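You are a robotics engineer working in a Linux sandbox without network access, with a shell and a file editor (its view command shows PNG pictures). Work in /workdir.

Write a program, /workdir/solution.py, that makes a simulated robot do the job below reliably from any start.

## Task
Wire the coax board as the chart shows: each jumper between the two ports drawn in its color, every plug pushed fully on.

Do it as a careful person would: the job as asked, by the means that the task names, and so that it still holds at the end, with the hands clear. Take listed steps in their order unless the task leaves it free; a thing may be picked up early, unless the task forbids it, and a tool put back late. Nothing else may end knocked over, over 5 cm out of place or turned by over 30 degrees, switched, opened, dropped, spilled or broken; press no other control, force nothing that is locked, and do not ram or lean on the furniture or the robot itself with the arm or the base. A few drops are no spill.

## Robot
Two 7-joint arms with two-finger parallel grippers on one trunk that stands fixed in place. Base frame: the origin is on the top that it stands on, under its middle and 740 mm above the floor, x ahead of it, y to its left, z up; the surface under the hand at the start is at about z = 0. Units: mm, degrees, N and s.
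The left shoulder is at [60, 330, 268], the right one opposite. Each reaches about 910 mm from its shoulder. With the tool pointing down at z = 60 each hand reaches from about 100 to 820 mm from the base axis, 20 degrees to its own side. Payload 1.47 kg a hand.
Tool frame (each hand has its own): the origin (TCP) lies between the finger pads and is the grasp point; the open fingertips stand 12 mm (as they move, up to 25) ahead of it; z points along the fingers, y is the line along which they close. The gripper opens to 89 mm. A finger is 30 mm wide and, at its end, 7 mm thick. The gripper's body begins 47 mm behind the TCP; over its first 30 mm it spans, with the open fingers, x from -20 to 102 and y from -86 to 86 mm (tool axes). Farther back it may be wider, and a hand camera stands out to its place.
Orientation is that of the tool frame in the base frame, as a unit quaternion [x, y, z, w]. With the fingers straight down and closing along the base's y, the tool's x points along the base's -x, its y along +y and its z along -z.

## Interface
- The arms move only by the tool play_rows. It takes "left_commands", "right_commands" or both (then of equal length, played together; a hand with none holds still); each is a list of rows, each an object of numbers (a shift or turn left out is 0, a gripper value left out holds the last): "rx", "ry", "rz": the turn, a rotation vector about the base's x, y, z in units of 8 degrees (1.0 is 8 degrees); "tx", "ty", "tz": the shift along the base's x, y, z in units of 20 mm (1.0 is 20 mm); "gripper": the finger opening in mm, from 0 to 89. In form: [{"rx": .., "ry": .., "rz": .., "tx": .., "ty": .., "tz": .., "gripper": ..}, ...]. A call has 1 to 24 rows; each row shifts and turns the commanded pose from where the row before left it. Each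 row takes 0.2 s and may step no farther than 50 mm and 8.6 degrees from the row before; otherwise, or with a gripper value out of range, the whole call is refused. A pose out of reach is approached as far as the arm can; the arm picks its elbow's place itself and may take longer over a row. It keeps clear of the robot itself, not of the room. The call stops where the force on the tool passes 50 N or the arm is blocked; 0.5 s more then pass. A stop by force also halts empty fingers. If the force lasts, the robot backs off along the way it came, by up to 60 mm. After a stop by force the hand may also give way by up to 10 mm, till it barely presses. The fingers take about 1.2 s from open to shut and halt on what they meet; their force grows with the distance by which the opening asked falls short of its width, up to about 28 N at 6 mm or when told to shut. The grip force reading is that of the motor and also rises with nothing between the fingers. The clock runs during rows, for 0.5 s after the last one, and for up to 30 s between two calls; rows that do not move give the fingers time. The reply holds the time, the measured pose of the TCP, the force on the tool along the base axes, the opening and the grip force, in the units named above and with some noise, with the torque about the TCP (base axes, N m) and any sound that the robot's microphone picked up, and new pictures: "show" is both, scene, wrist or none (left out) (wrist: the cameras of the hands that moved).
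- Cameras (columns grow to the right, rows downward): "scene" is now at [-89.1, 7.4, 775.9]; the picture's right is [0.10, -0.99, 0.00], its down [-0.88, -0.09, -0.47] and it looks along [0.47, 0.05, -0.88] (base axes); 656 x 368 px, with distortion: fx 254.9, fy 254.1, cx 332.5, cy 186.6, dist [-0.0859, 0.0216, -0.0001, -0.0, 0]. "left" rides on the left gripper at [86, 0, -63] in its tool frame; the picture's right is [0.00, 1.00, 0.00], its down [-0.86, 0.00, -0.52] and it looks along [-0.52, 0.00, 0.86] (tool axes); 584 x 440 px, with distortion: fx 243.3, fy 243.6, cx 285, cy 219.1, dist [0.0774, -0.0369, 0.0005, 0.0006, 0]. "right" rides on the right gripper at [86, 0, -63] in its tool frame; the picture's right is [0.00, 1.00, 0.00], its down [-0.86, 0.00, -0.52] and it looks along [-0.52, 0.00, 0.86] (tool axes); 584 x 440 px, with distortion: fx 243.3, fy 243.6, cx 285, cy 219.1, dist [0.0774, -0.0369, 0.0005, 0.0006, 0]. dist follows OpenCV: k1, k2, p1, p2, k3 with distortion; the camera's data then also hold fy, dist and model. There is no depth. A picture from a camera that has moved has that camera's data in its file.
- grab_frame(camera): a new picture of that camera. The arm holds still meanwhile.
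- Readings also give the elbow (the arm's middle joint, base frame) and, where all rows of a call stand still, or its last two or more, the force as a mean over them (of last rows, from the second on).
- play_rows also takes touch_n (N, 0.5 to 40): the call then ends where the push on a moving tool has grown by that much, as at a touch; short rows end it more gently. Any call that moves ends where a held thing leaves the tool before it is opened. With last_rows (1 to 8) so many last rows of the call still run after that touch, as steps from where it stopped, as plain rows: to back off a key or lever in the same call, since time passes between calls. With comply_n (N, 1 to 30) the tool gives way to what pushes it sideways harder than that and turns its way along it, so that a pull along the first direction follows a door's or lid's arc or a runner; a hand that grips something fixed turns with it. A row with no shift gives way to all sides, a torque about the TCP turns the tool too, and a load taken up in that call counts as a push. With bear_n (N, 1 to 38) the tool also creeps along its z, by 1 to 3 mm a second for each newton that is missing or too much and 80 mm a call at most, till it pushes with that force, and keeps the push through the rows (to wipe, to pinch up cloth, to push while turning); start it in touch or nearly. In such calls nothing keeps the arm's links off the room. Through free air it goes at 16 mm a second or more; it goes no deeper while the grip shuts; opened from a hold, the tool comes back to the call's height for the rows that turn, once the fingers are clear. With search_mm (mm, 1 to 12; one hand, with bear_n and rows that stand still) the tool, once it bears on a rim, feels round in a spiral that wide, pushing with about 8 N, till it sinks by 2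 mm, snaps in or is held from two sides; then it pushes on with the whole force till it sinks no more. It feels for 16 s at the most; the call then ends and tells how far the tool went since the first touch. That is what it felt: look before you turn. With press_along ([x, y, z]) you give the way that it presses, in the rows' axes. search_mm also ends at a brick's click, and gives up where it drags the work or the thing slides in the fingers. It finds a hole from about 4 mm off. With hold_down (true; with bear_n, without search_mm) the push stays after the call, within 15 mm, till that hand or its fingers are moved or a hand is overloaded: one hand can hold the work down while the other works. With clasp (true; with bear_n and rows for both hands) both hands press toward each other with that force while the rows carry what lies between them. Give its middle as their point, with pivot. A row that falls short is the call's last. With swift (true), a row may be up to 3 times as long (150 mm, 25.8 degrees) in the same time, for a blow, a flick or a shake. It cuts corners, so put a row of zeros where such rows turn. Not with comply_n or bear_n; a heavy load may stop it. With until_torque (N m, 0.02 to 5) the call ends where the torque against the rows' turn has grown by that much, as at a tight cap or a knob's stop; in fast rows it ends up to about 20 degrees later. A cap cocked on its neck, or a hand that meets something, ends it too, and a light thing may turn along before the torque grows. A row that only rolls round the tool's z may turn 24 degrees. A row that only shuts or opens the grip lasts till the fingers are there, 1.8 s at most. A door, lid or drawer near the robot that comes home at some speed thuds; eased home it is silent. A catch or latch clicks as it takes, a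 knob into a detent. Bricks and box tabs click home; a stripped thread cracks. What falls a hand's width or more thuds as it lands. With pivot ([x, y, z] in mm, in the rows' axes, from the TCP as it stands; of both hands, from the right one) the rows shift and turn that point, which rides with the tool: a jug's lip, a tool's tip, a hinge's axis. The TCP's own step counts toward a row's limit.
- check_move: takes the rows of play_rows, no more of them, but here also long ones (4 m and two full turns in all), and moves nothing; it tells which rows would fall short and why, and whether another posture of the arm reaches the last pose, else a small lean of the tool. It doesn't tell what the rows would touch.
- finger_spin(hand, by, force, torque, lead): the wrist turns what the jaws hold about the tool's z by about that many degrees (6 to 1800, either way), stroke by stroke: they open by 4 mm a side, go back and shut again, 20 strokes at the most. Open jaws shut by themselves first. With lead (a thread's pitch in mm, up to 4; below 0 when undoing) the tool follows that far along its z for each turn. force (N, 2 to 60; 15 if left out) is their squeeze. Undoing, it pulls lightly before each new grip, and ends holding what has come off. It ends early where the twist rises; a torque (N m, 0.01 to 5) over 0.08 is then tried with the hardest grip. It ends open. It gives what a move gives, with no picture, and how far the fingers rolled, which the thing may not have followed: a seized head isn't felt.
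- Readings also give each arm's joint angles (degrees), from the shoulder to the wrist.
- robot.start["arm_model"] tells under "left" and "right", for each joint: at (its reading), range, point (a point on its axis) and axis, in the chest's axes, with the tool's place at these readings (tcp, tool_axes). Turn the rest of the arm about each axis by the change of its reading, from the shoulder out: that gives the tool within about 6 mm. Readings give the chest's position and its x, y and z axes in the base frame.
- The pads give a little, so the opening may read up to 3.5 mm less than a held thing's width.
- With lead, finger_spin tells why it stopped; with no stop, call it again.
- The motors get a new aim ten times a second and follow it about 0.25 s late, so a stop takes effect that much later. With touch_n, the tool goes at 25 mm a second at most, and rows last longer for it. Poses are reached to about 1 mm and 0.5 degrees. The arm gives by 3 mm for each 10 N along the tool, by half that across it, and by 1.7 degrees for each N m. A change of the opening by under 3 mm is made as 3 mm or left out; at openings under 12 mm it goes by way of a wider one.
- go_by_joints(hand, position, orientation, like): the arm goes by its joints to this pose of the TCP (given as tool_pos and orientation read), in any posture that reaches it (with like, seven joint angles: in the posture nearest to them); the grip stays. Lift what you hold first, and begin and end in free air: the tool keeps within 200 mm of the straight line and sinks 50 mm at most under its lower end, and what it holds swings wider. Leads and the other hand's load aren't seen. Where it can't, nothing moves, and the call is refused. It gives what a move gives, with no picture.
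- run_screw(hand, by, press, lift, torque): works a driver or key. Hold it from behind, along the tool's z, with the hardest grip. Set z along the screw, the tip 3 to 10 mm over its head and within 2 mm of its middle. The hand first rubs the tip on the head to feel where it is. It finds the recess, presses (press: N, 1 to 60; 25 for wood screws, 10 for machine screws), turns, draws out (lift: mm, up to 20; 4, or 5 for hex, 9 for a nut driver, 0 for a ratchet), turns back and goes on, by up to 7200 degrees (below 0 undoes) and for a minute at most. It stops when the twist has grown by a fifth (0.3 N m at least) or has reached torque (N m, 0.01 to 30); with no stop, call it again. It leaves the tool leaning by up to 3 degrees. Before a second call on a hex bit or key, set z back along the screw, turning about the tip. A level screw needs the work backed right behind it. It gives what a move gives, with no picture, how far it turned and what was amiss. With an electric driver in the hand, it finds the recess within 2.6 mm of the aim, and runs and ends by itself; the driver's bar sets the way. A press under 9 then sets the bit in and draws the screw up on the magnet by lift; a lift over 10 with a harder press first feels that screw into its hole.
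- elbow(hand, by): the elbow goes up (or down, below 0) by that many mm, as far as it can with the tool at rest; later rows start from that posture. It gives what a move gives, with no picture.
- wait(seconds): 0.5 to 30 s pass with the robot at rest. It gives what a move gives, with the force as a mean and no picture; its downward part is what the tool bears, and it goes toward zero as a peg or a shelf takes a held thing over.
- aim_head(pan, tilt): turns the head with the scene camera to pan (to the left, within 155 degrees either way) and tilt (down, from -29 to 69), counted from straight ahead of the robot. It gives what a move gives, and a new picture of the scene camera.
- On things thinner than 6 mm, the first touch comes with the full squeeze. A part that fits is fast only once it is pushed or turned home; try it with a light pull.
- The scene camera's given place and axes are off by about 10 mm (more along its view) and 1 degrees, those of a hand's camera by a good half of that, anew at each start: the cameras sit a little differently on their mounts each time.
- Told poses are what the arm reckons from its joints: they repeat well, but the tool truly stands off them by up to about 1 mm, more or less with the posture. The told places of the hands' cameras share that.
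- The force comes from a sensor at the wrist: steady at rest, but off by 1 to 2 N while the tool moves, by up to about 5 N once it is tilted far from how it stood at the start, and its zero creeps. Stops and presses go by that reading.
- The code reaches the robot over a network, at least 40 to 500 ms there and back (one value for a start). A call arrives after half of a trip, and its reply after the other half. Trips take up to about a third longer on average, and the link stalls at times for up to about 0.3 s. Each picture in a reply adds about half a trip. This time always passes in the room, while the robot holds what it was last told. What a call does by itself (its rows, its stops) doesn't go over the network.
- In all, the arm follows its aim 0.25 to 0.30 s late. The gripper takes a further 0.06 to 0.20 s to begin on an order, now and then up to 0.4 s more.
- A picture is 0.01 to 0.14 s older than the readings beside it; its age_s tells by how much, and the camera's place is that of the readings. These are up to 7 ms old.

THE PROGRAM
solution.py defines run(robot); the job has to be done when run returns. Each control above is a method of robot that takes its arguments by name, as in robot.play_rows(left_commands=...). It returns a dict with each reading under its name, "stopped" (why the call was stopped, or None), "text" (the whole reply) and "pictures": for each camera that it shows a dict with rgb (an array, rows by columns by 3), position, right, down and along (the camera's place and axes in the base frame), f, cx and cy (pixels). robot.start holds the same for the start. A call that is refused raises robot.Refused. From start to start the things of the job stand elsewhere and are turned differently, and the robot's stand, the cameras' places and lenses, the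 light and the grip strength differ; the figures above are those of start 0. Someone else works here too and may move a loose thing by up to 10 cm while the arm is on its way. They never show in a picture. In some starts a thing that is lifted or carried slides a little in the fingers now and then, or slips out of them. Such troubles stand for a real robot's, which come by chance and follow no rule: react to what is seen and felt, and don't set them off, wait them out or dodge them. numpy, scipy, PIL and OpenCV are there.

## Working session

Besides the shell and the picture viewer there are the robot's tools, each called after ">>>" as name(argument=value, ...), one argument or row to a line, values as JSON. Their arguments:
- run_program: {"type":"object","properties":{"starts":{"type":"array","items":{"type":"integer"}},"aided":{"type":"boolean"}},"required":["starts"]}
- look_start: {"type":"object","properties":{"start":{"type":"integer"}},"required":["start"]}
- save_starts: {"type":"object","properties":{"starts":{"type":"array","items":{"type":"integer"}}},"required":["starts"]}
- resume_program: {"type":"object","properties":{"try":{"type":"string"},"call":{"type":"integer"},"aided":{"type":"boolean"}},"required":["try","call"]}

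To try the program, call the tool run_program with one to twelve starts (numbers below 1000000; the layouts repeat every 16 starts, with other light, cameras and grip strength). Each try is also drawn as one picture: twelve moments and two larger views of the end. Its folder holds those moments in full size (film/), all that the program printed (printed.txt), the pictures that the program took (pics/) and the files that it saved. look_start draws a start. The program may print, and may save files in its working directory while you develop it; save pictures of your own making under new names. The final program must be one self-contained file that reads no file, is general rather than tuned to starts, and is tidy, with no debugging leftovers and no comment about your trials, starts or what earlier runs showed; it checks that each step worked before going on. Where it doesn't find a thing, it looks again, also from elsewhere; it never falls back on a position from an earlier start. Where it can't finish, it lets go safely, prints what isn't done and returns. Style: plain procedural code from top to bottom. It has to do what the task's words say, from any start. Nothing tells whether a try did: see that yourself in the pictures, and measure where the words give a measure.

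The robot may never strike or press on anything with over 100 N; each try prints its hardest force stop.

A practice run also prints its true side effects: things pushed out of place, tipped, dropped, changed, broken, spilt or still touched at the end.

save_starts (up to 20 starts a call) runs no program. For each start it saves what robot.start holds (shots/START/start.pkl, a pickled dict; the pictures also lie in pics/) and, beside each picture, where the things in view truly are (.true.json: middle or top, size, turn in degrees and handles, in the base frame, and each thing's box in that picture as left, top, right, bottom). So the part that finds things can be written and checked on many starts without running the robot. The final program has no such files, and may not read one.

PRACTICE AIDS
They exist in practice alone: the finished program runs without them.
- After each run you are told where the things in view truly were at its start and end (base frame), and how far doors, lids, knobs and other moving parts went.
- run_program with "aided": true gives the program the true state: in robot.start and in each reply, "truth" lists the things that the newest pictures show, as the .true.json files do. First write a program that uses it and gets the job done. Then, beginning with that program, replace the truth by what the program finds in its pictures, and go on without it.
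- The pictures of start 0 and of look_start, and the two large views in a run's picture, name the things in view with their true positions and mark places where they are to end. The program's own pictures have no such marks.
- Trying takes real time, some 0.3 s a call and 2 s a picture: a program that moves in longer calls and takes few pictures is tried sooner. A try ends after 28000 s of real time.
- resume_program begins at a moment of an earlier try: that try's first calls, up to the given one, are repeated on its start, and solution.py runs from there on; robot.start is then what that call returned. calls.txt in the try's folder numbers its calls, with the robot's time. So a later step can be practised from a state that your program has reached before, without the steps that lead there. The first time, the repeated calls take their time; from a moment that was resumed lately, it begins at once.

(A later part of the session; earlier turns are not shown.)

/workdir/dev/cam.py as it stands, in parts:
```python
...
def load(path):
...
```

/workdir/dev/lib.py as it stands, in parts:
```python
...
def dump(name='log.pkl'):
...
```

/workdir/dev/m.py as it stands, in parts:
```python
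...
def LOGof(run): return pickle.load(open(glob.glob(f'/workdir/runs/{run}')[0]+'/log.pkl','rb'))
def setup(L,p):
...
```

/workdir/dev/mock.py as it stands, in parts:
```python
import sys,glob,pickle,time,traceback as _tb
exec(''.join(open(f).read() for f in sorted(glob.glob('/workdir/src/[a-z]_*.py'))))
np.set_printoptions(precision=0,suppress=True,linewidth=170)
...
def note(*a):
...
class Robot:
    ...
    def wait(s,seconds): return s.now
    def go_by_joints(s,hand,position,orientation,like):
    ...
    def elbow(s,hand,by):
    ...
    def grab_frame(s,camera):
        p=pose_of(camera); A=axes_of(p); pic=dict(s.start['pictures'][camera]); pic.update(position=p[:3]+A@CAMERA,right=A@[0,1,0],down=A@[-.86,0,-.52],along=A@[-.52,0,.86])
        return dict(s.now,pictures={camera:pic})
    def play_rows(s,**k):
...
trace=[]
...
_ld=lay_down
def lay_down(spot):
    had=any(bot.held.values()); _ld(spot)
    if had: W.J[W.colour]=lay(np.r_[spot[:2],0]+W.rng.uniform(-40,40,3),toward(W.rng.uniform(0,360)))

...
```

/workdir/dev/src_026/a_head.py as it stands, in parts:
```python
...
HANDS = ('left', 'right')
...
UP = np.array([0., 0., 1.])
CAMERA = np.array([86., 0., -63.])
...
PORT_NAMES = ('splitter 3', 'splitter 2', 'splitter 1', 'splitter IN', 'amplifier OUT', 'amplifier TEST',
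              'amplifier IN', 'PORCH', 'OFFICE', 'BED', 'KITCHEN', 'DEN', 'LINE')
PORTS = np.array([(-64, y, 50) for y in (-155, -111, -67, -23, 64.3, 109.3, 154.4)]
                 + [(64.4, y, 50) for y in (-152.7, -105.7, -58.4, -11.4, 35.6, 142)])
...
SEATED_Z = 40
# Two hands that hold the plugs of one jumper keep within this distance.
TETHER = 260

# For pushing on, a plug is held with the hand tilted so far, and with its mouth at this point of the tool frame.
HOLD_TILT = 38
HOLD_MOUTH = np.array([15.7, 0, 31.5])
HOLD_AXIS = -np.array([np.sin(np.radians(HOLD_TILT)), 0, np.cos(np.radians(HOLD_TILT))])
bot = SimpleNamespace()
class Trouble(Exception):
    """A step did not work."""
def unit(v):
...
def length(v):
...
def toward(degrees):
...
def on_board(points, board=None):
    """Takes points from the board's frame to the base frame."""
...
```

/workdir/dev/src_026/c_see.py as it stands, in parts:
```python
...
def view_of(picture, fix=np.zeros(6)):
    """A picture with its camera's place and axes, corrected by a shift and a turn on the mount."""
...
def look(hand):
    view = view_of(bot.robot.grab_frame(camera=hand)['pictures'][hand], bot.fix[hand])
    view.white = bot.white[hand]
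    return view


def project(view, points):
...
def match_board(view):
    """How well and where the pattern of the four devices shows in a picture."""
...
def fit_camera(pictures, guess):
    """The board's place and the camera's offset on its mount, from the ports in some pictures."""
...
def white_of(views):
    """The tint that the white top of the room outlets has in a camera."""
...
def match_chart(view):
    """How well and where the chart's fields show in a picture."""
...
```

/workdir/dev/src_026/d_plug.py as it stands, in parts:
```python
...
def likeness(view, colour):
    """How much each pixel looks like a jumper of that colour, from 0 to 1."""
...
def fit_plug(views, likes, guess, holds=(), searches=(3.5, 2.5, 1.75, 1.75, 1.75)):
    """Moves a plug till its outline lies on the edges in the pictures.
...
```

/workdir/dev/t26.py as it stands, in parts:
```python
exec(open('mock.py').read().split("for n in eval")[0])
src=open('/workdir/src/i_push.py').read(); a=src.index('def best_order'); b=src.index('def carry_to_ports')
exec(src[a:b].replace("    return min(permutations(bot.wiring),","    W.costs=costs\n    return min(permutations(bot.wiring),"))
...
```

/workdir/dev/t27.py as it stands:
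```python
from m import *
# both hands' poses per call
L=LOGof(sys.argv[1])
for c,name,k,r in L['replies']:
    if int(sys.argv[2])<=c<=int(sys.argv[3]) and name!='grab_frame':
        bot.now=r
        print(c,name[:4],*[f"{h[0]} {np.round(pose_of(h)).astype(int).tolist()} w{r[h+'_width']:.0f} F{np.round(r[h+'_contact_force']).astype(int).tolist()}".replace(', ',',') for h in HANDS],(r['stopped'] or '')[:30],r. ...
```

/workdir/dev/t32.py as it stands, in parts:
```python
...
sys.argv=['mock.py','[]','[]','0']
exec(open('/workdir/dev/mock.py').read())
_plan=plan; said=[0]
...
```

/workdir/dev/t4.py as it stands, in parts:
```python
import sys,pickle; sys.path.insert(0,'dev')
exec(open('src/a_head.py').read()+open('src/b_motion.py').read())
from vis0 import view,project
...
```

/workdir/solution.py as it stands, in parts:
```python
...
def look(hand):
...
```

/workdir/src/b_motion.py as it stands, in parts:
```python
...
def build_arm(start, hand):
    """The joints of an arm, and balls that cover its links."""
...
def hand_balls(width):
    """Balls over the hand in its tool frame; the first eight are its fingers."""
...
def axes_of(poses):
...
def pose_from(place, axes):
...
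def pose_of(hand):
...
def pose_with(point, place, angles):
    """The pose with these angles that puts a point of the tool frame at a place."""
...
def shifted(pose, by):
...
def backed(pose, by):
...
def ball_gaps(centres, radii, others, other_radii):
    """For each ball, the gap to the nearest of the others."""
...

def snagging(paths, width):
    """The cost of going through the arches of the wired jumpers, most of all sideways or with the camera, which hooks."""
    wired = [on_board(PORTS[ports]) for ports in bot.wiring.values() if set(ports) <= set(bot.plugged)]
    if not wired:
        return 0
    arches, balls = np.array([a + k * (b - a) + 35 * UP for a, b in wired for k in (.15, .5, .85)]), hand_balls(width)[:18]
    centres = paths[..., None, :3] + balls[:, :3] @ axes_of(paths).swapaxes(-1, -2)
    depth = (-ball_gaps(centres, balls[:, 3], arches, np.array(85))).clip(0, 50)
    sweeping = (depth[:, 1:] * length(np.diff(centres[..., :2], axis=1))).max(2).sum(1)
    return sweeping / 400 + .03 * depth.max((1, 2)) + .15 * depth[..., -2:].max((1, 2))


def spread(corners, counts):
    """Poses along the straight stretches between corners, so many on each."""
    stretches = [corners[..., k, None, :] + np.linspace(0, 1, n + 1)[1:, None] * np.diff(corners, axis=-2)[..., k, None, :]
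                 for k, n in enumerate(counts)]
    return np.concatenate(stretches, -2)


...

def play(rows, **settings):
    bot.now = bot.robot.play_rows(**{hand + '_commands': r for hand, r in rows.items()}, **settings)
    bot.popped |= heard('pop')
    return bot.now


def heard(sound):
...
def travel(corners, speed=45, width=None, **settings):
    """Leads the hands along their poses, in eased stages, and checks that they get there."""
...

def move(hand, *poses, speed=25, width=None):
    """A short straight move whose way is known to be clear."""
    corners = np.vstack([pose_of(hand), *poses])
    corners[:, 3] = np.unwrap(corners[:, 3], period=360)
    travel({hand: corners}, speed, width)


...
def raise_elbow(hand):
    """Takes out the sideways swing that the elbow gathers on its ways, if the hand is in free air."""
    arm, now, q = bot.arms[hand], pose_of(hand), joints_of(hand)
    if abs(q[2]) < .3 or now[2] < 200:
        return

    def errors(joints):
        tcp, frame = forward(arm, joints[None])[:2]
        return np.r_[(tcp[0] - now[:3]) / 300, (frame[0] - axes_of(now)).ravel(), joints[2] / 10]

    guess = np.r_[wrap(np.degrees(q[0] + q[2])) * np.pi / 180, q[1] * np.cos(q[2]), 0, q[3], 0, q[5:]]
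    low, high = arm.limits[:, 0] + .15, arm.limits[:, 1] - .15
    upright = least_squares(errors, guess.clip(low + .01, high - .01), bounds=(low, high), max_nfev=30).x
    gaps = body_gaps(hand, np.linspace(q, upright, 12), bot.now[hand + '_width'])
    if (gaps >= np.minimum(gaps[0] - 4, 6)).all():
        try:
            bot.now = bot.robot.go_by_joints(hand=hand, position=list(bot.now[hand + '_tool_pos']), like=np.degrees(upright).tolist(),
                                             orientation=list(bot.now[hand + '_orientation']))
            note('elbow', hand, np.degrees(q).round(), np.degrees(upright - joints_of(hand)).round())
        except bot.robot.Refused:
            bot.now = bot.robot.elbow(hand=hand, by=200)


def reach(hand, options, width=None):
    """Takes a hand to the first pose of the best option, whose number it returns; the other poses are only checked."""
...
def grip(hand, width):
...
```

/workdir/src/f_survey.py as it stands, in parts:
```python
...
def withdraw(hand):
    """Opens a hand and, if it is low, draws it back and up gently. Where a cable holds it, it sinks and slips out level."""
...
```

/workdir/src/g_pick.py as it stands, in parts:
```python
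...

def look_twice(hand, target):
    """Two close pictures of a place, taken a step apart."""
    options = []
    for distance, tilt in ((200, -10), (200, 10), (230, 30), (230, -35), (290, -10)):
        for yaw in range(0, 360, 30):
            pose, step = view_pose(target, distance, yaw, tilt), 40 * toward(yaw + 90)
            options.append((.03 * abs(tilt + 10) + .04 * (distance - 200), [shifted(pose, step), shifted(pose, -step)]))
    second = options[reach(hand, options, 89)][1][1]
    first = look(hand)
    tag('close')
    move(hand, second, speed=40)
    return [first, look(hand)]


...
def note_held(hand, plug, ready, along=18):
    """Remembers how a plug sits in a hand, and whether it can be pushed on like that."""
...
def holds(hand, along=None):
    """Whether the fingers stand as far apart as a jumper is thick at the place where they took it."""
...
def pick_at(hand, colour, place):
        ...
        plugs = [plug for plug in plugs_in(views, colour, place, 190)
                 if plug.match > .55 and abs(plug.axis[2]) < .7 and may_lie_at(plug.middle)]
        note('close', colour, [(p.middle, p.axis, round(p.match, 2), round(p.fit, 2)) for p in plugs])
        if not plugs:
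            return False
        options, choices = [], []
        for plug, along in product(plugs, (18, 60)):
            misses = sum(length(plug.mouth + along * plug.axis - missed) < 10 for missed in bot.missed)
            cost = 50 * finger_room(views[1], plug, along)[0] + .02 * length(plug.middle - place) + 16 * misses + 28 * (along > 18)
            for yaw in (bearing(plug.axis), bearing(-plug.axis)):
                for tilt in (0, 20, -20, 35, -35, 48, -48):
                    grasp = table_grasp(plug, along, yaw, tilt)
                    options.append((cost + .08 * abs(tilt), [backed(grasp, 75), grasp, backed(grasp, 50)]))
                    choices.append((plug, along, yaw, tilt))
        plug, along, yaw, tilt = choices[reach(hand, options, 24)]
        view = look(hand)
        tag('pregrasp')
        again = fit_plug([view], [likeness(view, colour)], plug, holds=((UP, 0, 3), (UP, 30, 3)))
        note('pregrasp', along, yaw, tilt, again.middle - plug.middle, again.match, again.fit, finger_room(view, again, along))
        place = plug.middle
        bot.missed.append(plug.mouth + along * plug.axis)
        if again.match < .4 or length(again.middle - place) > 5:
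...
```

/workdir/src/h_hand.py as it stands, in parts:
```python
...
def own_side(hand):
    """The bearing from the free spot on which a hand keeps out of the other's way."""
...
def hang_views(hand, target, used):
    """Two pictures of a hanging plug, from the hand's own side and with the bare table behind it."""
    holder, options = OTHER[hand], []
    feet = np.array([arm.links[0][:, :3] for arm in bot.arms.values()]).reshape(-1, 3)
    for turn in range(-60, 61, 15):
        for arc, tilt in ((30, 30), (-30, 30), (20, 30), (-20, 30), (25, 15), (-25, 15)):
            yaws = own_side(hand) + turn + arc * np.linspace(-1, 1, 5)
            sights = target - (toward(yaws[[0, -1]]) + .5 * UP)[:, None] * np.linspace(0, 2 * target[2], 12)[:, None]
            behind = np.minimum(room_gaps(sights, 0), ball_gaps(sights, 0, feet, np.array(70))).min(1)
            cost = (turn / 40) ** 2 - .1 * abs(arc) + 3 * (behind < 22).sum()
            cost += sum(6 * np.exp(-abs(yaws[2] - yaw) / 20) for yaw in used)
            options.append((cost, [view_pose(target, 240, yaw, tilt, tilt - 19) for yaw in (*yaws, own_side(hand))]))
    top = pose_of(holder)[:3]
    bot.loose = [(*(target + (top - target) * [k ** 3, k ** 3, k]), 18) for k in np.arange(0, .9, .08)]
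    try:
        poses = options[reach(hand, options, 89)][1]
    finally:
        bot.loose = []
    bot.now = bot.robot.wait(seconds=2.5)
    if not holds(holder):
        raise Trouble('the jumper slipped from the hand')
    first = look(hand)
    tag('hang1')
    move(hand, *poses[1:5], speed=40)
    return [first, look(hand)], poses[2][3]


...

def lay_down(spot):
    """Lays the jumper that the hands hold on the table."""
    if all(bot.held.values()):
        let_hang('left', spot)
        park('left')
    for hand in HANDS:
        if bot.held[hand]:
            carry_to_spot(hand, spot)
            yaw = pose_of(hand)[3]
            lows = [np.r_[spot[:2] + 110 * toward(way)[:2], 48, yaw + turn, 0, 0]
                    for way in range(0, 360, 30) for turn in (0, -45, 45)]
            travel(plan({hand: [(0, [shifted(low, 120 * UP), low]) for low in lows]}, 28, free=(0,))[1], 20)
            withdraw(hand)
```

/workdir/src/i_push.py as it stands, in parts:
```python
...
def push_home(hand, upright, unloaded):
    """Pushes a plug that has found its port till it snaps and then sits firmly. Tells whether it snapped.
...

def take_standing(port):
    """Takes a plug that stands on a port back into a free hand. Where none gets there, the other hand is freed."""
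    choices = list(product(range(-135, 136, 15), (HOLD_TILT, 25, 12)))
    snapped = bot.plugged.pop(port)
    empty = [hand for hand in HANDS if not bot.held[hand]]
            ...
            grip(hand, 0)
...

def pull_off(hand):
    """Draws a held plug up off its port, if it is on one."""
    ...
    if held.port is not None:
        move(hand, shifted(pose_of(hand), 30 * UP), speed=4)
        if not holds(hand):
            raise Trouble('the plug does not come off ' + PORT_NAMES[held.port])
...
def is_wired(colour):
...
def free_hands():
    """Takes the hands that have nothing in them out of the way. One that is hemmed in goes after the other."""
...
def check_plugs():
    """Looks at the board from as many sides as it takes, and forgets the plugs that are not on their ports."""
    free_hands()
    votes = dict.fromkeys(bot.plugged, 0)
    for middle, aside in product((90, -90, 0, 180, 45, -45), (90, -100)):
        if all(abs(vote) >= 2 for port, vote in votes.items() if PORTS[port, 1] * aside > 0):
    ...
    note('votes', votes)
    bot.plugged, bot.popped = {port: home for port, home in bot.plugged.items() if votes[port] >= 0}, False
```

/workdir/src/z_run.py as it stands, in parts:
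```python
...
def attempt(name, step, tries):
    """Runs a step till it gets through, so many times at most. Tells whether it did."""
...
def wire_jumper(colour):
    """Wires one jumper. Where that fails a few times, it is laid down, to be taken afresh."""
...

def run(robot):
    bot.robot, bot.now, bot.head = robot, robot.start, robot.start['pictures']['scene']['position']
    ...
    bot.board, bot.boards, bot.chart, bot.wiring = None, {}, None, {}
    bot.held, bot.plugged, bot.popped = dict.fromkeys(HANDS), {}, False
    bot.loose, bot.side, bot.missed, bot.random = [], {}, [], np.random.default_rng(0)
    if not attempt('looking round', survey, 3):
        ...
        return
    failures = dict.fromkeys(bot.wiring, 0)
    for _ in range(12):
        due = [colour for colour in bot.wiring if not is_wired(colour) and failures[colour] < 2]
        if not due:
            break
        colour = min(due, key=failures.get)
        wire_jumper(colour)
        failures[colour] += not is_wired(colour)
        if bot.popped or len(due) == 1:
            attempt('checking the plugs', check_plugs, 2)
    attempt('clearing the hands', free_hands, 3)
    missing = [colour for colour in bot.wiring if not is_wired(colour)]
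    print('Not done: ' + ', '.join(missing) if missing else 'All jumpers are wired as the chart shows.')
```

```bash
cd /workdir/dev; cp -r ../src src_030; python3 - <<'E'
def sub(f,a,b,n=1):
    f='/workdir/src/'+f; s=open(f).read(); assert s.count(a)==n,(f,a,s.count(a)); open(f,'w').write(s.replace(a,b))
b,c,g,h,i,z='b_motion.py','c_see.py','g_pick.py','h_hand.py','i_push.py','z_run.py'
# --- sounds
sub(b,'''def play(rows, **settings):
    bot.now = bot.robot.play_rows(**{hand + '_commands': r for hand, r in rows.items()}, **settings)
    bot.popped |= heard('pop')
    return bot.now
''','''def take_in(reply, hands=HANDS):
    """Keeps the readings of a reply. Where a plug is heard to come loose, it notes where the hands went."""
    before, bot.now = bot.now, reply
    if heard('pop'):
        bot.pops.append(np.concatenate([np.linspace(before[hand + '_tool_pos'], reply[hand + '_tool_pos'], 5) for hand in hands]))
    return reply


def play(rows, **settings):
    return take_in(bot.robot.play_rows(**{hand + '_commands': r for hand, r in rows.items()}, **settings), rows)
''')
sub(b,'''            bot.now = bot.robot.go_by_joints(hand=hand, position=list(bot.now[hand + '_tool_pos']), like=np.degrees(upright).tolist(),
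                                             orientation=list(bot.now[hand + '_orientation']))''',
'''            take_in(bot.robot.go_by_joints(hand=hand, position=list(bot.now[hand + '_tool_pos']), like=np.degrees(upright).tolist(),
                                           orientation=list(bot.now[hand + '_orientation'])))''')
sub(b,"bot.now = bot.robot.elbow(hand=hand, by=200)","take_in(bot.robot.elbow(hand=hand, by=200))")
sub(h,"bot.now = bot.robot.wait(seconds=2.5)","take_in(bot.robot.wait(seconds=2.5))")
sub(c,"view_of(bot.robot.grab_frame(camera=hand)['pictures'][hand]","view_of(take_in(bot.robot.grab_frame(camera=hand))['pictures'][hand]")
# --- keeping off the loops
sub(b,"def snagging(paths, width):","def snagging(paths, width, radius=85):")
sub(b,"arches, np.array(85))","arches, np.array(radius))")
sub(b,"def move(hand, *poses, speed=25, width=None):","def move(hand, *poses, speed=25, width=None, **settings):")
sub(b,"    travel({hand: corners}, speed, width)\n","    travel({hand: corners}, speed, width, **settings)\n")
sub('a_head.py','''TETHER = 260
''','''TETHER = 260

# The loop of a wired jumper may lean out this far from the line between its plugs.
LOOP_REACH = 135
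''')
sub(g,'''            options.append((.03 * abs(tilt + 10) + .04 * (distance - 200), [shifted(pose, step), shifted(pose, -step)]))
''','''            poses = [shifted(pose, step), shifted(pose, -step)]
            options.append((.03 * abs(tilt + 10) + .04 * (distance - 200) + loop_cost(poses, 89), poses))
''')
sub(g,"    move(hand, second, speed=40)\n","    move(hand, second, speed=40, touch_n=8)\n")
sub(g,'''def look_twice(hand, target):''','''def loop_cost(poses, width):
    """The cost of going through these poses where the loops of the wired jumpers may lean."""
    return np.sum(snagging(np.array([poses]), width, LOOP_REACH))


def look_twice(hand, target):''')
sub(g,'''                    options.append((cost + .08 * abs(tilt), [backed(grasp, 75), grasp, backed(grasp, 50)]))
''','''                    poses = [backed(grasp, 75), grasp, backed(grasp, 50)]
                    options.append((cost + .08 * abs(tilt) + loop_cost(poses, 24) / 2, poses))
''')
# --- the other end after a lay-down
sub(g,'''+ 16 * misses + 28 * (along > 18)
''','''+ 16 * misses + 28 * (along > 18)
            if colour in bot.laid:
                cost += .3 * max(0, 80 - length(plug.middle[:2] - bot.laid[colour][:2]))
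''')
sub(h,'''def lay_down(spot):
    """Lays the jumper that the hands hold on the table."""''','''def lay_down(colour, spot):
    """Lays the jumper that the hands hold on the table. It is next to be taken by its other end."""''')
sub(h,'''28, free=(0,))[1], 20)
''','''28, free=(0,))[1], 20)
            bot.laid[colour] = pose_of(hand)
''')
sub(z,"lay_down(spot)","lay_down(colour, spot)")
# --- pressing again
s=open('/workdir/src/i_push.py').read()
a=s.index('def take_standing(port):'); e=s.index('def pull_off(hand):')
s=s[:a]+'''def grip_standing(port):
    """Shuts a free hand on the plug that stands on a port. Returns the hand, or None where none gets there."""
    choices = list(product(range(-135, 136, 15), (HOLD_TILT, 25, 12)))
    empty = [hand for hand in HANDS if not bot.held[hand]]
    for hand in sorted(empty, key=lambda hand: length(on_board(PORTS[port]) - bot.arms[hand].points[0])):
        plug, options = SimpleNamespace(mouth=on_board([*PORTS[port, :2], SEATED_Z + 1], bot.boards[hand]), axis=UP), []
        for turn, tilt in choices:
            grasp = pose_with(HOLD_MOUTH + 18 * HOLD_AXIS, plug.mouth + 18 * UP, (own_side(hand) + turn, tilt, 0))
            options.append((.05 * abs(turn) + .3 * (HOLD_TILT - tilt),
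                            [shifted(backed(grasp, 40), 130 * UP), backed(grasp, 40), grasp, shifted(grasp, 120 * UP)]))
        with suppress(Trouble):
            choice = reach(hand, options, 28)
            move(hand, *options[choice][1][1:3], speed=12)
            grip(hand, 0)
            note('standing', hand, PORT_NAMES[port], choices[choice], bot.now[hand + '_width'])
            if holds(hand, 18):
                note_held(hand, plug, bot.plugged[port] and choices[choice][1] == HOLD_TILT)
                bot.held[hand].port = port
            return hand
        free_hands()
    return None


def take_standing(port):
    """Takes a plug that stands on a port back into a free hand. Where none gets there, the other hand is freed."""
    if grip_standing(port):
        del bot.plugged[port]
        return free_hands()
    bot.plugged[port] = False
    for hand in HANDS:
        if bot.held[hand]:
            pull_off(hand)
            withdraw(hand)
    raise Trouble('the plug on ' + PORT_NAMES[port] + ' could not be taken')


def press_again(port):
    """Pushes the plug on a port home once more. Tells whether it had been loose."""
    hand, loose = grip_standing(port), False
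    if hand and bot.held[hand]:
        loose = push_home(hand, pose_of(hand)[3:], np.array(bot.now[hand + '_contact_force']))
        note('again', PORT_NAMES[port], loose, ' '.join(trace)); trace.clear()
        bot.held[hand] = None
    free_hands()
    return loose


'''+s[e:]
open('/workdir/src/i_push.py','w').write(s)
sub(i,'''        move(hand, shifted(pose_of(hand), 30 * UP), speed=4)
''','''        pops = list(bot.pops)
        move(hand, shifted(pose_of(hand), 30 * UP), speed=4)
        bot.pops = pops
''')
sub(i,'''    """Looks at the board from as many sides as it takes, and forgets the plugs that are not on their ports."""''',
'''    """Looks at the board from as many sides as it takes, and forgets the plugs that are not on their ports.

    A plug that was heard to come loose may still stand on its port: the nearest ones are pushed home again till it is found.
    """''')
sub(i,'''    bot.plugged, bot.popped = {port: home for port, home in bot.plugged.items() if votes[port] >= 0}, False
''','''    wired, fresh = [colour for colour in bot.wiring if is_wired(colour)], {}
    bot.plugged = {port: home for port, home in bot.plugged.items() if votes[port] >= 0}
    for places in list(bot.pops):
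        for colour in sorted(wired, key=lambda name: length(places - on_board(PORTS[bot.wiring[name]]).mean(0)).min())[:3]:
            if colour not in fresh:
                fresh[colour] = not is_wired(colour) or any([press_again(port) for port in bot.wiring[colour]])
            if fresh[colour]:
                break
        del bot.pops[0]
''')
sub(i,'fresh','loose',4) if False else None
sub(z,"bot.held, bot.plugged, bot.popped = dict.fromkeys(HANDS), {}, False","bot.held, bot.plugged, bot.pops = dict.fromkeys(HANDS), {}, []")
sub(z,"bot.loose, bot.side, bot.missed, bot.random = [], {}, [], np.random.default_rng(0)","bot.loose, bot.side, bot.missed, bot.laid, bot.random = [], {}, [], {}, np.random.default_rng(0)")
sub(z,'''    failures = dict.fromkeys(bot.wiring, 0)
    for _ in range(12):
        due = [colour for colour in bot.wiring if not is_wired(colour) and failures[colour] < 2]
        if not due:
            break
        colour = min(due, key=failures.get)
        wire_jumper(colour)
        failures[colour] += not is_wired(colour)
        if bot.popped or len(due) == 1:
            attempt('checking the plugs', check_plugs, 2)
    attempt('clearing the hands', free_hands, 3)
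    missing = [colour for colour in bot.wiring if not is_wired(colour)]
    print('Not done: ' + ', '.join(missing) if missing else 'All jumpers are wired as the chart shows.')
''','''    wire_board()
    attempt('clearing the hands', free_hands, 3)
    missing = [colour + ' jumper' for colour in bot.wiring if not is_wired(colour)] + ['a plug may be loose'] * bool(bot.pops)
    print('Not done: ' + ', '.join(missing) if missing else 'All jumpers are wired as the chart shows.')
''')
sub(z,'''def run(robot):''','''def wire_board():
    """Wires the jumpers in their order, and checks the plugs at the end and whenever one is heard to come loose."""
    failures = dict.fromkeys(bot.wiring, 0)
    for _ in range(14):
        due = [colour for colour in bot.wiring if not is_wired(colour) and failures[colour] < 2]
        if due:
            colour = min(due, key=failures.get)
            wire_jumper(colour)
            failures[colour] += not is_wired(colour)
        if bot.pops or len(due) == 1:
            attempt('checking the plugs', check_plugs, 2)
        elif not due:
            return


def run(robot):''')
s=open('/workdir/src/i_push.py').read().replace('fresh[','was_loose[').replace('wired, fresh','wired, was_loose').replace('not in fresh','not in was_loose'); open('/workdir/src/i_push.py','w').write(s)
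s=open('/workdir/dev/mock.py').read().replace("def lay_down(spot):","def lay_down(colour,spot):").replace("_ld(spot)","_ld(colour,spot)"); open('/workdir/dev/mock.py','w').write(s)
E
grep -n "popped\|afresh" ../src/*.py | cut -c1-140; python3 - <<'E'
import sys; sys.path.insert(0,'/workdir/dev')
from m import *
import json
def pic(n):
    f=glob.glob(f'/workdir/runs/030_start408/pics/{int(n):03d}_*.json')[0]; p=json.load(open(f)); p['rgb']=cv2.imread(f[:-4]+'png')[:,:,::-1].copy(); p['position']=np.array(p['position']); return p
st=pickle.load(open('/workdir/shots/408/start.pkl','rb'))
bot.board=match_board(view_of(pic(7)))[1]; S=dict(fix={},boards={},white={})
for h,ns in (('right',(16,20,23)),('left',(30,36,39))):
    ps=[pic(n) for n in ns]; v,ag=fit_camera(ps,np.r_[bot.board,np.zeros(6)]); print(v,ag)
    bot.board=S['boards'][h]=v[:3]; S['fix'][h]=v[3:]; S['white'][h]=white_of([view_of(p,v[3:]) for p in ps])
S.update(board=bot.board,chart=match_chart(view_of(pic(12),S['fix']['right']))[1],arms={h:build_arm(st,h) for h in HANDS},head=st['pictures']['scene']['position'],
  wiring=dict(white=[3,4],orange=[6,12],red=[2,8],blue=[1,11],green=[0,9]),plugged=dict.fromkeys([3,4,6,12,2,8,1,11],True),held=dict.fromkeys(HANDS),loose=[],side={'green':'left'},missed=[],laid={},pops=[],attempt=0)
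pickle.dump(S,open('/workdir/dev/s408.pkl','wb')); print(S['chart'])
vars(bot).update(S)
for n in (379,387,389):
    v=view_of(pic(n)); A=v.axes@np.linalg.inv(np.array([[0,1,0],[-.86,0,-.52],[-.52,0,.86]]).T); u,_,w=np.linalg.svd(A); A=u@w; P=pose_from(v.place-A@CAMERA,A)
    Q=shifted(P,-80*toward(P[3]+90)); print(n,P,[snagging(np.array([[P,Q]]),89,r) for r in (85,135)])
E
```

```text
../src/i_push.py:78:    """Feels the held plug onto its port and pushes it home. One that will not go on is to be taken afresh."""
../src/z_run.py:29:    """Wires one jumper. Where that fails a few times, it is laid down, to be taken afresh."""
[315.96 248.5    0.05  -0.64  -4.25  -0.46  -0.     0.    -0.  ] [ 9 10  8]
[315.95 249.38  -0.01  -0.69  -3.71  -5.27   0.     0.     0.  ] [8 8 8]
[520.5  241.65   3.99]
379 [392.1  513.41 125.59 120.17 -10.34   0.04] [array([0.]), array([1.45])]
387 [344.93 509.35 125.5  119.99 -10.33  -0.09] [array([0.13]), array([4.16])]
389 [414.39 550.26 125.63 120.01 -10.31  -0.11] [array([0.]), array([0.37])]
```

```bash
cd /workdir/dev; python3 - <<'E'
def sub(f,a,b,n=1):
    f='/workdir/src/'+f; s=open(f).read(); assert s.count(a)==n,(f,a,s.count(a)); open(f,'w').write(s.replace(a,b))
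b,g='b_motion.py','g_pick.py'
s=open('/workdir/src/'+b).read(); a=s.index('def snagging('); e=s.index('def spread(')
open('/workdir/src/'+b,'w').write(s[:a]+'''def into_loops(poses, width, radius):
    """The balls of a hand in these poses, and how deep each is within that radius of the wired jumpers."""
    wired = [on_board(PORTS[ports]) for ports in bot.wiring.values() if set(ports) <= set(bot.plugged)]
    arches, balls = np.array([a + k * (b - a) + 35 * UP for a, b in wired for k in (.15, .5, .85)]), hand_balls(width)[:18]
    centres = poses[..., None, :3] + balls[:, :3] @ axes_of(poses).swapaxes(-1, -2)
    if not wired:
        return centres, np.zeros(centres.shape[:-1])
    return centres, (-ball_gaps(centres, balls[:, 3], arches, np.array(radius))).clip(0, 50)


def snagging(paths, width):
    """The cost of going through the arches of the wired jumpers, most of all sideways or with the camera, which hooks."""
    centres, depth = into_loops(paths, width, 85)
    sweeping = (depth[:, 1:] * length(np.diff(centres[..., :2], axis=1))).max(2).sum(1)
    return sweeping / 400 + .03 * depth.max((1, 2)) + .15 * depth[..., -2:].max((1, 2))


'''+s[e:])
sub(g,'''    """The cost of going through these poses where the loops of the wired jumpers may lean."""
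    return np.sum(snagging(np.array([poses]), width, LOOP_REACH))''','''    """The cost of these poses where the loops of the wired jumpers may lean."""
    return .25 * into_loops(np.array(poses), width, LOOP_REACH)[1].max()''')
E
cat > p408.py <<'E'
from m import *
import base64
S=open('/workdir/dev/s408.pkl','rb').read()
src=''.join(open(f).read() for f in sorted(glob.glob('/workdir/src/[a-z]_*.py')))
open('/workdir/solution.py','w').write(src+f'''
import pickle as _p, base64 as _b
def orange(where):
    look('left'); print(where, [(t['centre']) for t in bot.now.get('truth') or [] if 'orange coax plug' in t['name']], len(bot.pops))
def run(robot):
    vars(bot).update(_p.loads(_b.b64decode({base64.b64encode(S)!r})))
    bot.robot, bot.now, bot.random = robot, robot.start, np.random.default_rng(0)
    orange('before'); P = pose_of('left')
    try: move('left', shifted(P, -80 * toward(P[3] + 90)), speed=40)
    except Trouble as t: print(t, bot.now.get('heard'), bot.now['left_contact_force'])
    orange('after step'); withdraw('left'); orange('withdrawn')
    wire_board(); free_hands(); print(bot.plugged, bot.pops)
'''+open('/workdir/dev/tail.py').read())
E
timeout 560 sh mrun.sh "[0]" 0 1 2>&1 | tail -8 | cut -c1-130;  grep -c Traceback m0.txt m1.txt; grep -c CABLE m0.txt m1.txt; python3 p408.py
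```

```text
 CABLE
troubles
ok 16 of 16
m0.txt:0
m1.txt:0
m0.txt:0
m1.txt:1
```

>>> resume_program(
  try="030_start408",
  call=326,
  aided=true,
)

```text
start 408: the program crashed; ended at 1044 s after 1 calls; force stops 0; side effects: none; picture: runs/032_start408/film.png
truly, at the start (base frame, mm): orange coax jumper middle [102.0, -98.0, 3.0]; orange coax plug middle [107.0, 8.0, 7.0], turned 61.0 degrees; orange coax plug middle [153.0, -5.0, 7.0], turned 14.0 degrees; white coax jumper middle [292.0, 581.0, 3.0]; white coax plug middle [286.0, 474.0, 7.0], turned 19.0 degrees; white coax plug middle [333.0, 482.0, 7.0], turned -176.0 degrees; red coax jumper middle [92.0, 503.0, 3.0]; red coax plug middle [162.0, 422.0, 7.0], turned -159.0 degrees; blue coax jumper middle [439.0, -71.0, 3.0]; blue coax plug middle [363.0, 3.0, 7.0], turned 76.0 degrees; blue coax plug middle [403.0, 30.0, 7.0], turned 44.0 degrees; green coax jumper middle [380.0, 658.0, 3.0]; green coax plug middle [364.0, 553.0, 7.0], turned 14.0 degrees; green coax plug middle [412.0, 556.0, 7.0], turned 179.0 degrees; wiring chart middle [614.0, 245.0, 133.0], turned -86.0 degrees
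truly, at the end (base frame, mm): orange coax jumper middle [330.0, 449.0, 106.0]; orange coax plug middle [380.0, 390.0, 59.0], turned 76.0 degrees; orange coax plug middle [252.0, 403.0, 59.0], turned -59.0 degrees; white coax jumper middle [194.0, 267.0, 93.0]; white coax plug middle [252.0, 226.0, 59.0], turned -74.0 degrees; white coax plug middle [252.0, 313.0, 59.0], turned 128.0 degrees; red coax jumper middle [314.0, 200.0, 75.0]; red coax plug middle [252.0, 182.0, 59.0], turned -86.0 degrees; red coax plug middle [380.0, 143.0, 59.0], turned 109.0 degrees; blue coax jumper middle [277.0, 242.0, 106.0]; blue coax plug middle [380.0, 284.0, 59.0], turned -123.0 degrees; blue coax plug middle [252.0, 138.0, 59.0], turned 96.0 degrees; green coax jumper middle [380.0, 658.0, 3.0]; green coax plug middle [364.0, 553.0, 7.0], turned 14.0 degrees; green coax plug middle [412.0, 556.0, 7.0], turned 179.0 degrees; wiring chart middle [614.0, 245.0, 133.0], turned -86.0 degrees
before [[380.0, 390.0, 59.0], [252.0, 403.0, 59.0]] 0
Traceback (most recent call last):
  File "solution.py", line 1732, in run
    try: _run(_Spy(robot))
         ~~~~^^^^^^^^^^^^^
  File "solution.py", line 1699, in run
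    orange('before'); P = pose_of('left')
                          ~~~~~~~^^^^^^^^
  File "solution.py", line 170, in pose_of
    return pose_from(bot.now[hand + '_tool_pos'], Rotation.from_quat(bot.now[hand + '_orientation']).as_matrix())
                     ~~~~~~~^^^^^^^^^^^^^^^^^^^^
KeyError: 'left_tool_pos'

During handling of the above exception, another exception occurred:

Traceback (most recent call last):
  File "solution.py", line 1733, in run
    except Exception: note(_tb.format_exc()); print('EXC', _tb.format_exc()[-300:])
                      ~~~~^^^^^^^^^^^^^^^^^^
  File "solution.py", line 1712, in note
    s = '[%d %.0fs] ' % (LOG['calls'], bot.now['time_s']) + ' '.join(str(x) for x in a)
                                       ~~~~~~~^^^^^^^^^^
KeyError: 'time_s'

During handling of the above exception, another exception occurred:

Traceback (most recent call last):
  File "solution.py", line 1736, in run
    note('cpu', round(_tm.process_time() - t)); _pk.dump(LOG, open('log.pkl', 'wb'))
    ~~~~^^^^^^^^^^^^^^^^^^^^^^^^^^^^^^^^^^^^^^
  File "solution.py", line 1712, in note
    s = '[%d %.0fs] ' % (LOG['calls'], bot.now['time_s']) + ' '.join(str(x) for x in a)
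                                       ~~~~~~~^^^^^^^^^^
KeyError: 'time_s'
```

```bash
cd /workdir/dev; python3 - <<'E'
def sub(f,a,b,n=1):
    s=open(f).read(); assert s.count(a)==n,(f,a,s.count(a)); open(f,'w').write(s.replace(a,b))
sub('/workdir/src/c_see.py',"view_of(take_in(bot.robot.grab_frame(camera=hand))['pictures'][hand]","view_of(bot.robot.grab_frame(camera=hand)['pictures'][hand]")
sub('mock.py',"return dict(s.now,pictures={camera:pic})","return dict(pictures={camera:pic})")
sub('p408.py',"    look('left'); print(where, [(t['centre']) for t in bot.now.get('truth') or []","    r = bot.robot.grab_frame(camera='left'); print(where, [(t['centre']) for t in r.get('truth') or []")
sub('p408.py',"robot, robot.start, np.random","robot, robot.wait(seconds=.5), np.random")
E
python3 p408.py; grep -n "bot.now\[.pictures.\]\|bot.now = " ../src/*.py | cut -c1-150; python3 - <<'E'
import sys; sys.path.insert(0,'/workdir/dev')
from m import *
L=LOGof('029_start118')
for n0 in ('grab_frame','go_by_joints','wait'):
    print(n0,sorted(next(r for c,n,k,r in L['replies'] if n==n0))[:9])
E
```

```text
../src/b_motion.py:305:    before, bot.now = bot.now, reply
../src/f_survey.py:48:    score, rough = max((match_board(view_of(p)) for p in bot.now['pictures'].values()), key=lambda match: match[0])
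grab_frame ['stopped', 'taken', 'text']
go_by_joints ['chest axes', 'chest position', 'head pan, tilt', 'left_contact_force', 'left_elbow', 'left_finger_force', 'left_joint angles', 'left_orientation', 'left_tool_pos']
wait ['chest axes', 'chest position', 'head pan, tilt', 'left_contact_force', 'left_elbow', 'left_finger_force', 'left_joint angles', 'left_mean force', 'left_orientation']
```

>>> resume_program(
  try="030_start408",
  call=326,
  aided=true,
)

```text
start 408: the program ran to its end; ended at 1343 s after 92 calls; force stops 0; side effects: none; picture: runs/033_start408/film.png
truly, at the start (base frame, mm): orange coax jumper middle [102.0, -98.0, 3.0]; orange coax plug middle [107.0, 8.0, 7.0], turned 61.0 degrees; orange coax plug middle [153.0, -5.0, 7.0], turned 14.0 degrees; white coax jumper middle [292.0, 581.0, 3.0]; white coax plug middle [286.0, 474.0, 7.0], turned 19.0 degrees; white coax plug middle [333.0, 482.0, 7.0], turned -176.0 degrees; red coax jumper middle [92.0, 503.0, 3.0]; red coax plug middle [162.0, 422.0, 7.0], turned -159.0 degrees; blue coax jumper middle [439.0, -71.0, 3.0]; blue coax plug middle [363.0, 3.0, 7.0], turned 76.0 degrees; blue coax plug middle [403.0, 30.0, 7.0], turned 44.0 degrees; green coax jumper middle [380.0, 658.0, 3.0]; green coax plug middle [364.0, 553.0, 7.0], turned 14.0 degrees; green coax plug middle [412.0, 556.0, 7.0], turned 179.0 degrees; wiring chart middle [614.0, 245.0, 133.0], turned -86.0 degrees
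truly, at the end (base frame, mm): orange coax jumper middle [353.0, 454.0, 93.0]; orange coax plug middle [382.0, 392.0, 64.0], turned 69.0 degrees; orange coax plug middle [253.0, 404.0, 60.0], turned -59.0 degrees; white coax jumper middle [194.0, 267.0, 92.0]; white coax plug middle [252.0, 226.0, 59.0], turned -74.0 degrees; white coax plug middle [252.0, 313.0, 59.0], turned 128.0 degrees; red coax jumper middle [314.0, 200.0, 75.0]; red coax plug middle [252.0, 182.0, 59.0], turned -86.0 degrees; red coax plug middle [380.0, 143.0, 59.0], turned 109.0 degrees; blue coax jumper middle [276.0, 242.0, 106.0]; blue coax plug middle [380.0, 284.0, 59.0], turned -123.0 degrees; blue coax plug middle [252.0, 138.0, 59.0], turned 96.0 degrees; green coax jumper middle [280.0, 178.0, 107.0]; green coax plug middle [252.0, 94.0, 59.0], turned -78.0 degrees; green coax plug middle [380.0, 190.0, 59.0], turned 98.0 degrees
before [[380.0, 390.0, 59.0], [252.0, 403.0, 59.0]] 0
the left hand fell short None [-12.1, -22.4, -4.1]
after step [[381.0, 392.0, 60.0], [253.0, 404.0, 60.0]] 0
withdrawn [[382.0, 392.0, 64.0], [253.0, 404.0, 60.0]] 0
{3: True, 4: True, 6: True, 12: True, 2: True, 8: True, 1: True, 11: True, 9: True, 0: True} []
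```

```bash
cd /workdir/dev; python3 t27.py 033_start408 1 10 | cut -c1-150; cat > t34.py <<'E'
from m import *
res=[]
def height(views,likes,port):
    top=on_board([*PORTS[port,:2],SEATED_Z+1.5],bot.boards['left'])
    keep=[k for k,v in enumerate(views) if length(v.place-top)<330 and (abs(project(v,top+20*UP)-[292,220])<[275,205]).all()]
    if not keep: return None
    p=fit_plug([views[k] for k in keep],[likes[k] for k in keep],SimpleNamespace(mouth=top,axis=UP),holds=[(d,s,w) for d in np.eye(3)[:2] for s,w in ((8,1.5),(38,.6))])
    obl=max(np.degrees(np.arccos(unit(views[k].place-top)[2])) for k in keep)
    return p.mouth[2],p.fit,obl,len(keep)
for run in sys.argv[1:]:
  for d in sorted(glob.glob(f'/workdir/runs/{run}')):
    L=LOGof(d.split('/')[-1]); ps=[p for p in L['pics'] if p['tag']=='check']; ps=[p for p in ps if p['call']>ps[-1]['call']-40]
    views=[]
    for p in ps:
        if 'arm_model' not in L['start']: L['start']=pickle.load(open('/workdir/shots/408/start.pkl','rb'))
        v=setup(L,p); v.white=bot.white['left']; views.append(v)
    out={}
    for c,ports in bot.wiring.items():
        likes=[likeness(v,c) for v in views]
        for port in ports:
            r=height(views,likes,port)
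            if r: res.append((port,*r,'033' in d)); out[port]=round(r[0],1)
    if '033' in d: print(d[-12:],out)
R=np.array([r for r in res if not r[-1]])
for port in sorted(set(R[:,0])):
    r=R[R[:,0]==port]; print(PORT_NAMES[int(port)],len(r),'z',np.percentile(r[:,1],[0,10,50,90,100]).round(1),'fit',np.median(r[:,2]).round(2),'obl',np.median(r[:,3]).round())
E
python3 t34.py 033_start408 "029_*" "026_*"
```

```text
1 wait l [392,513,125,120,-10,0] w89 F[-1,0,0] r [370,-442,420,-120,0,0] w28 F[0,0,0]  
3 play l [455,541,117,120,-10,1] w89 F[-12,-22,-4] r [370,-442,420,-120,0,0] w28 F[0,0,0]  
5 play l [456,533,145,120,-10,2] w89 F[-4,-8,-3] r [370,-442,420,-120,0,0] w28 F[0,0,0] stopped in row 5 (left hand):  
6 play l [444,550,138,120,-10,2] w89 F[-1,0,0] r [370,-442,420,-120,0,0] w28 F[0,0,0] stopped in row 5 (left hand):  
7 play l [485,479,251,120,-10,2] w89 F[-1,0,0] r [370,-442,420,-120,0,0] w28 F[0,0,0]  
9 play l [225,616,420,160,0,0] w89 F[-1,0,0] r [370,-442,420,-120,0,0] w28 F[0,0,0]  
10 play l [323,575,332,150,-15,0] w89 F[-1,0,0] r [370,-442,420,-120,0,0] w28 F[0,0,0]  
033_start408 {3: np.float64(36.5), 4: np.float64(38.4), 6: np.float64(37.8), 12: np.float64(43.6), 2: np.float64(39.2), 8: np.float64(42.0), 1: np.float64(39.6), 11: np.float64(38.6), 0: np.float64(38.0), 9: np.float64(39.8)}
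splitter 3 24 z [36.7 36.9 38.3 39.7 41.2] fit 0.85 obl 21.0
splitter 2 24 z [37.8 38.7 39.8 40.7 41. ] fit 0.64 obl 38.0
splitter 1 24 z [37.7 38.3 39.3 40.4 40.6] fit 0.68 obl 36.0
splitter IN 24 z [36.2 38.6 40.  42.8 46.8] fit 0.13 obl 30.0
amplifier OUT 24 z [37.1 38.1 39.  40.1 40.9] fit 0.57 obl 35.0
amplifier IN 24 z [37.  37.6 38.4 39.4 40. ] fit 0.78 obl 35.0
OFFICE 24 z [36.2 38.5 40.3 47.1 49.2] fit 0.61 obl 38.0
BED 24 z [38.9 39.  39.8 40.9 41.5] fit 0.72 obl 36.0
DEN 24 z [36.3 37.1 39.  40.1 42.3] fit 0.71 obl 32.0
LINE 24 z [36.  37.  37.9 40.6 40.9] fit 0.89 obl 25.0
```

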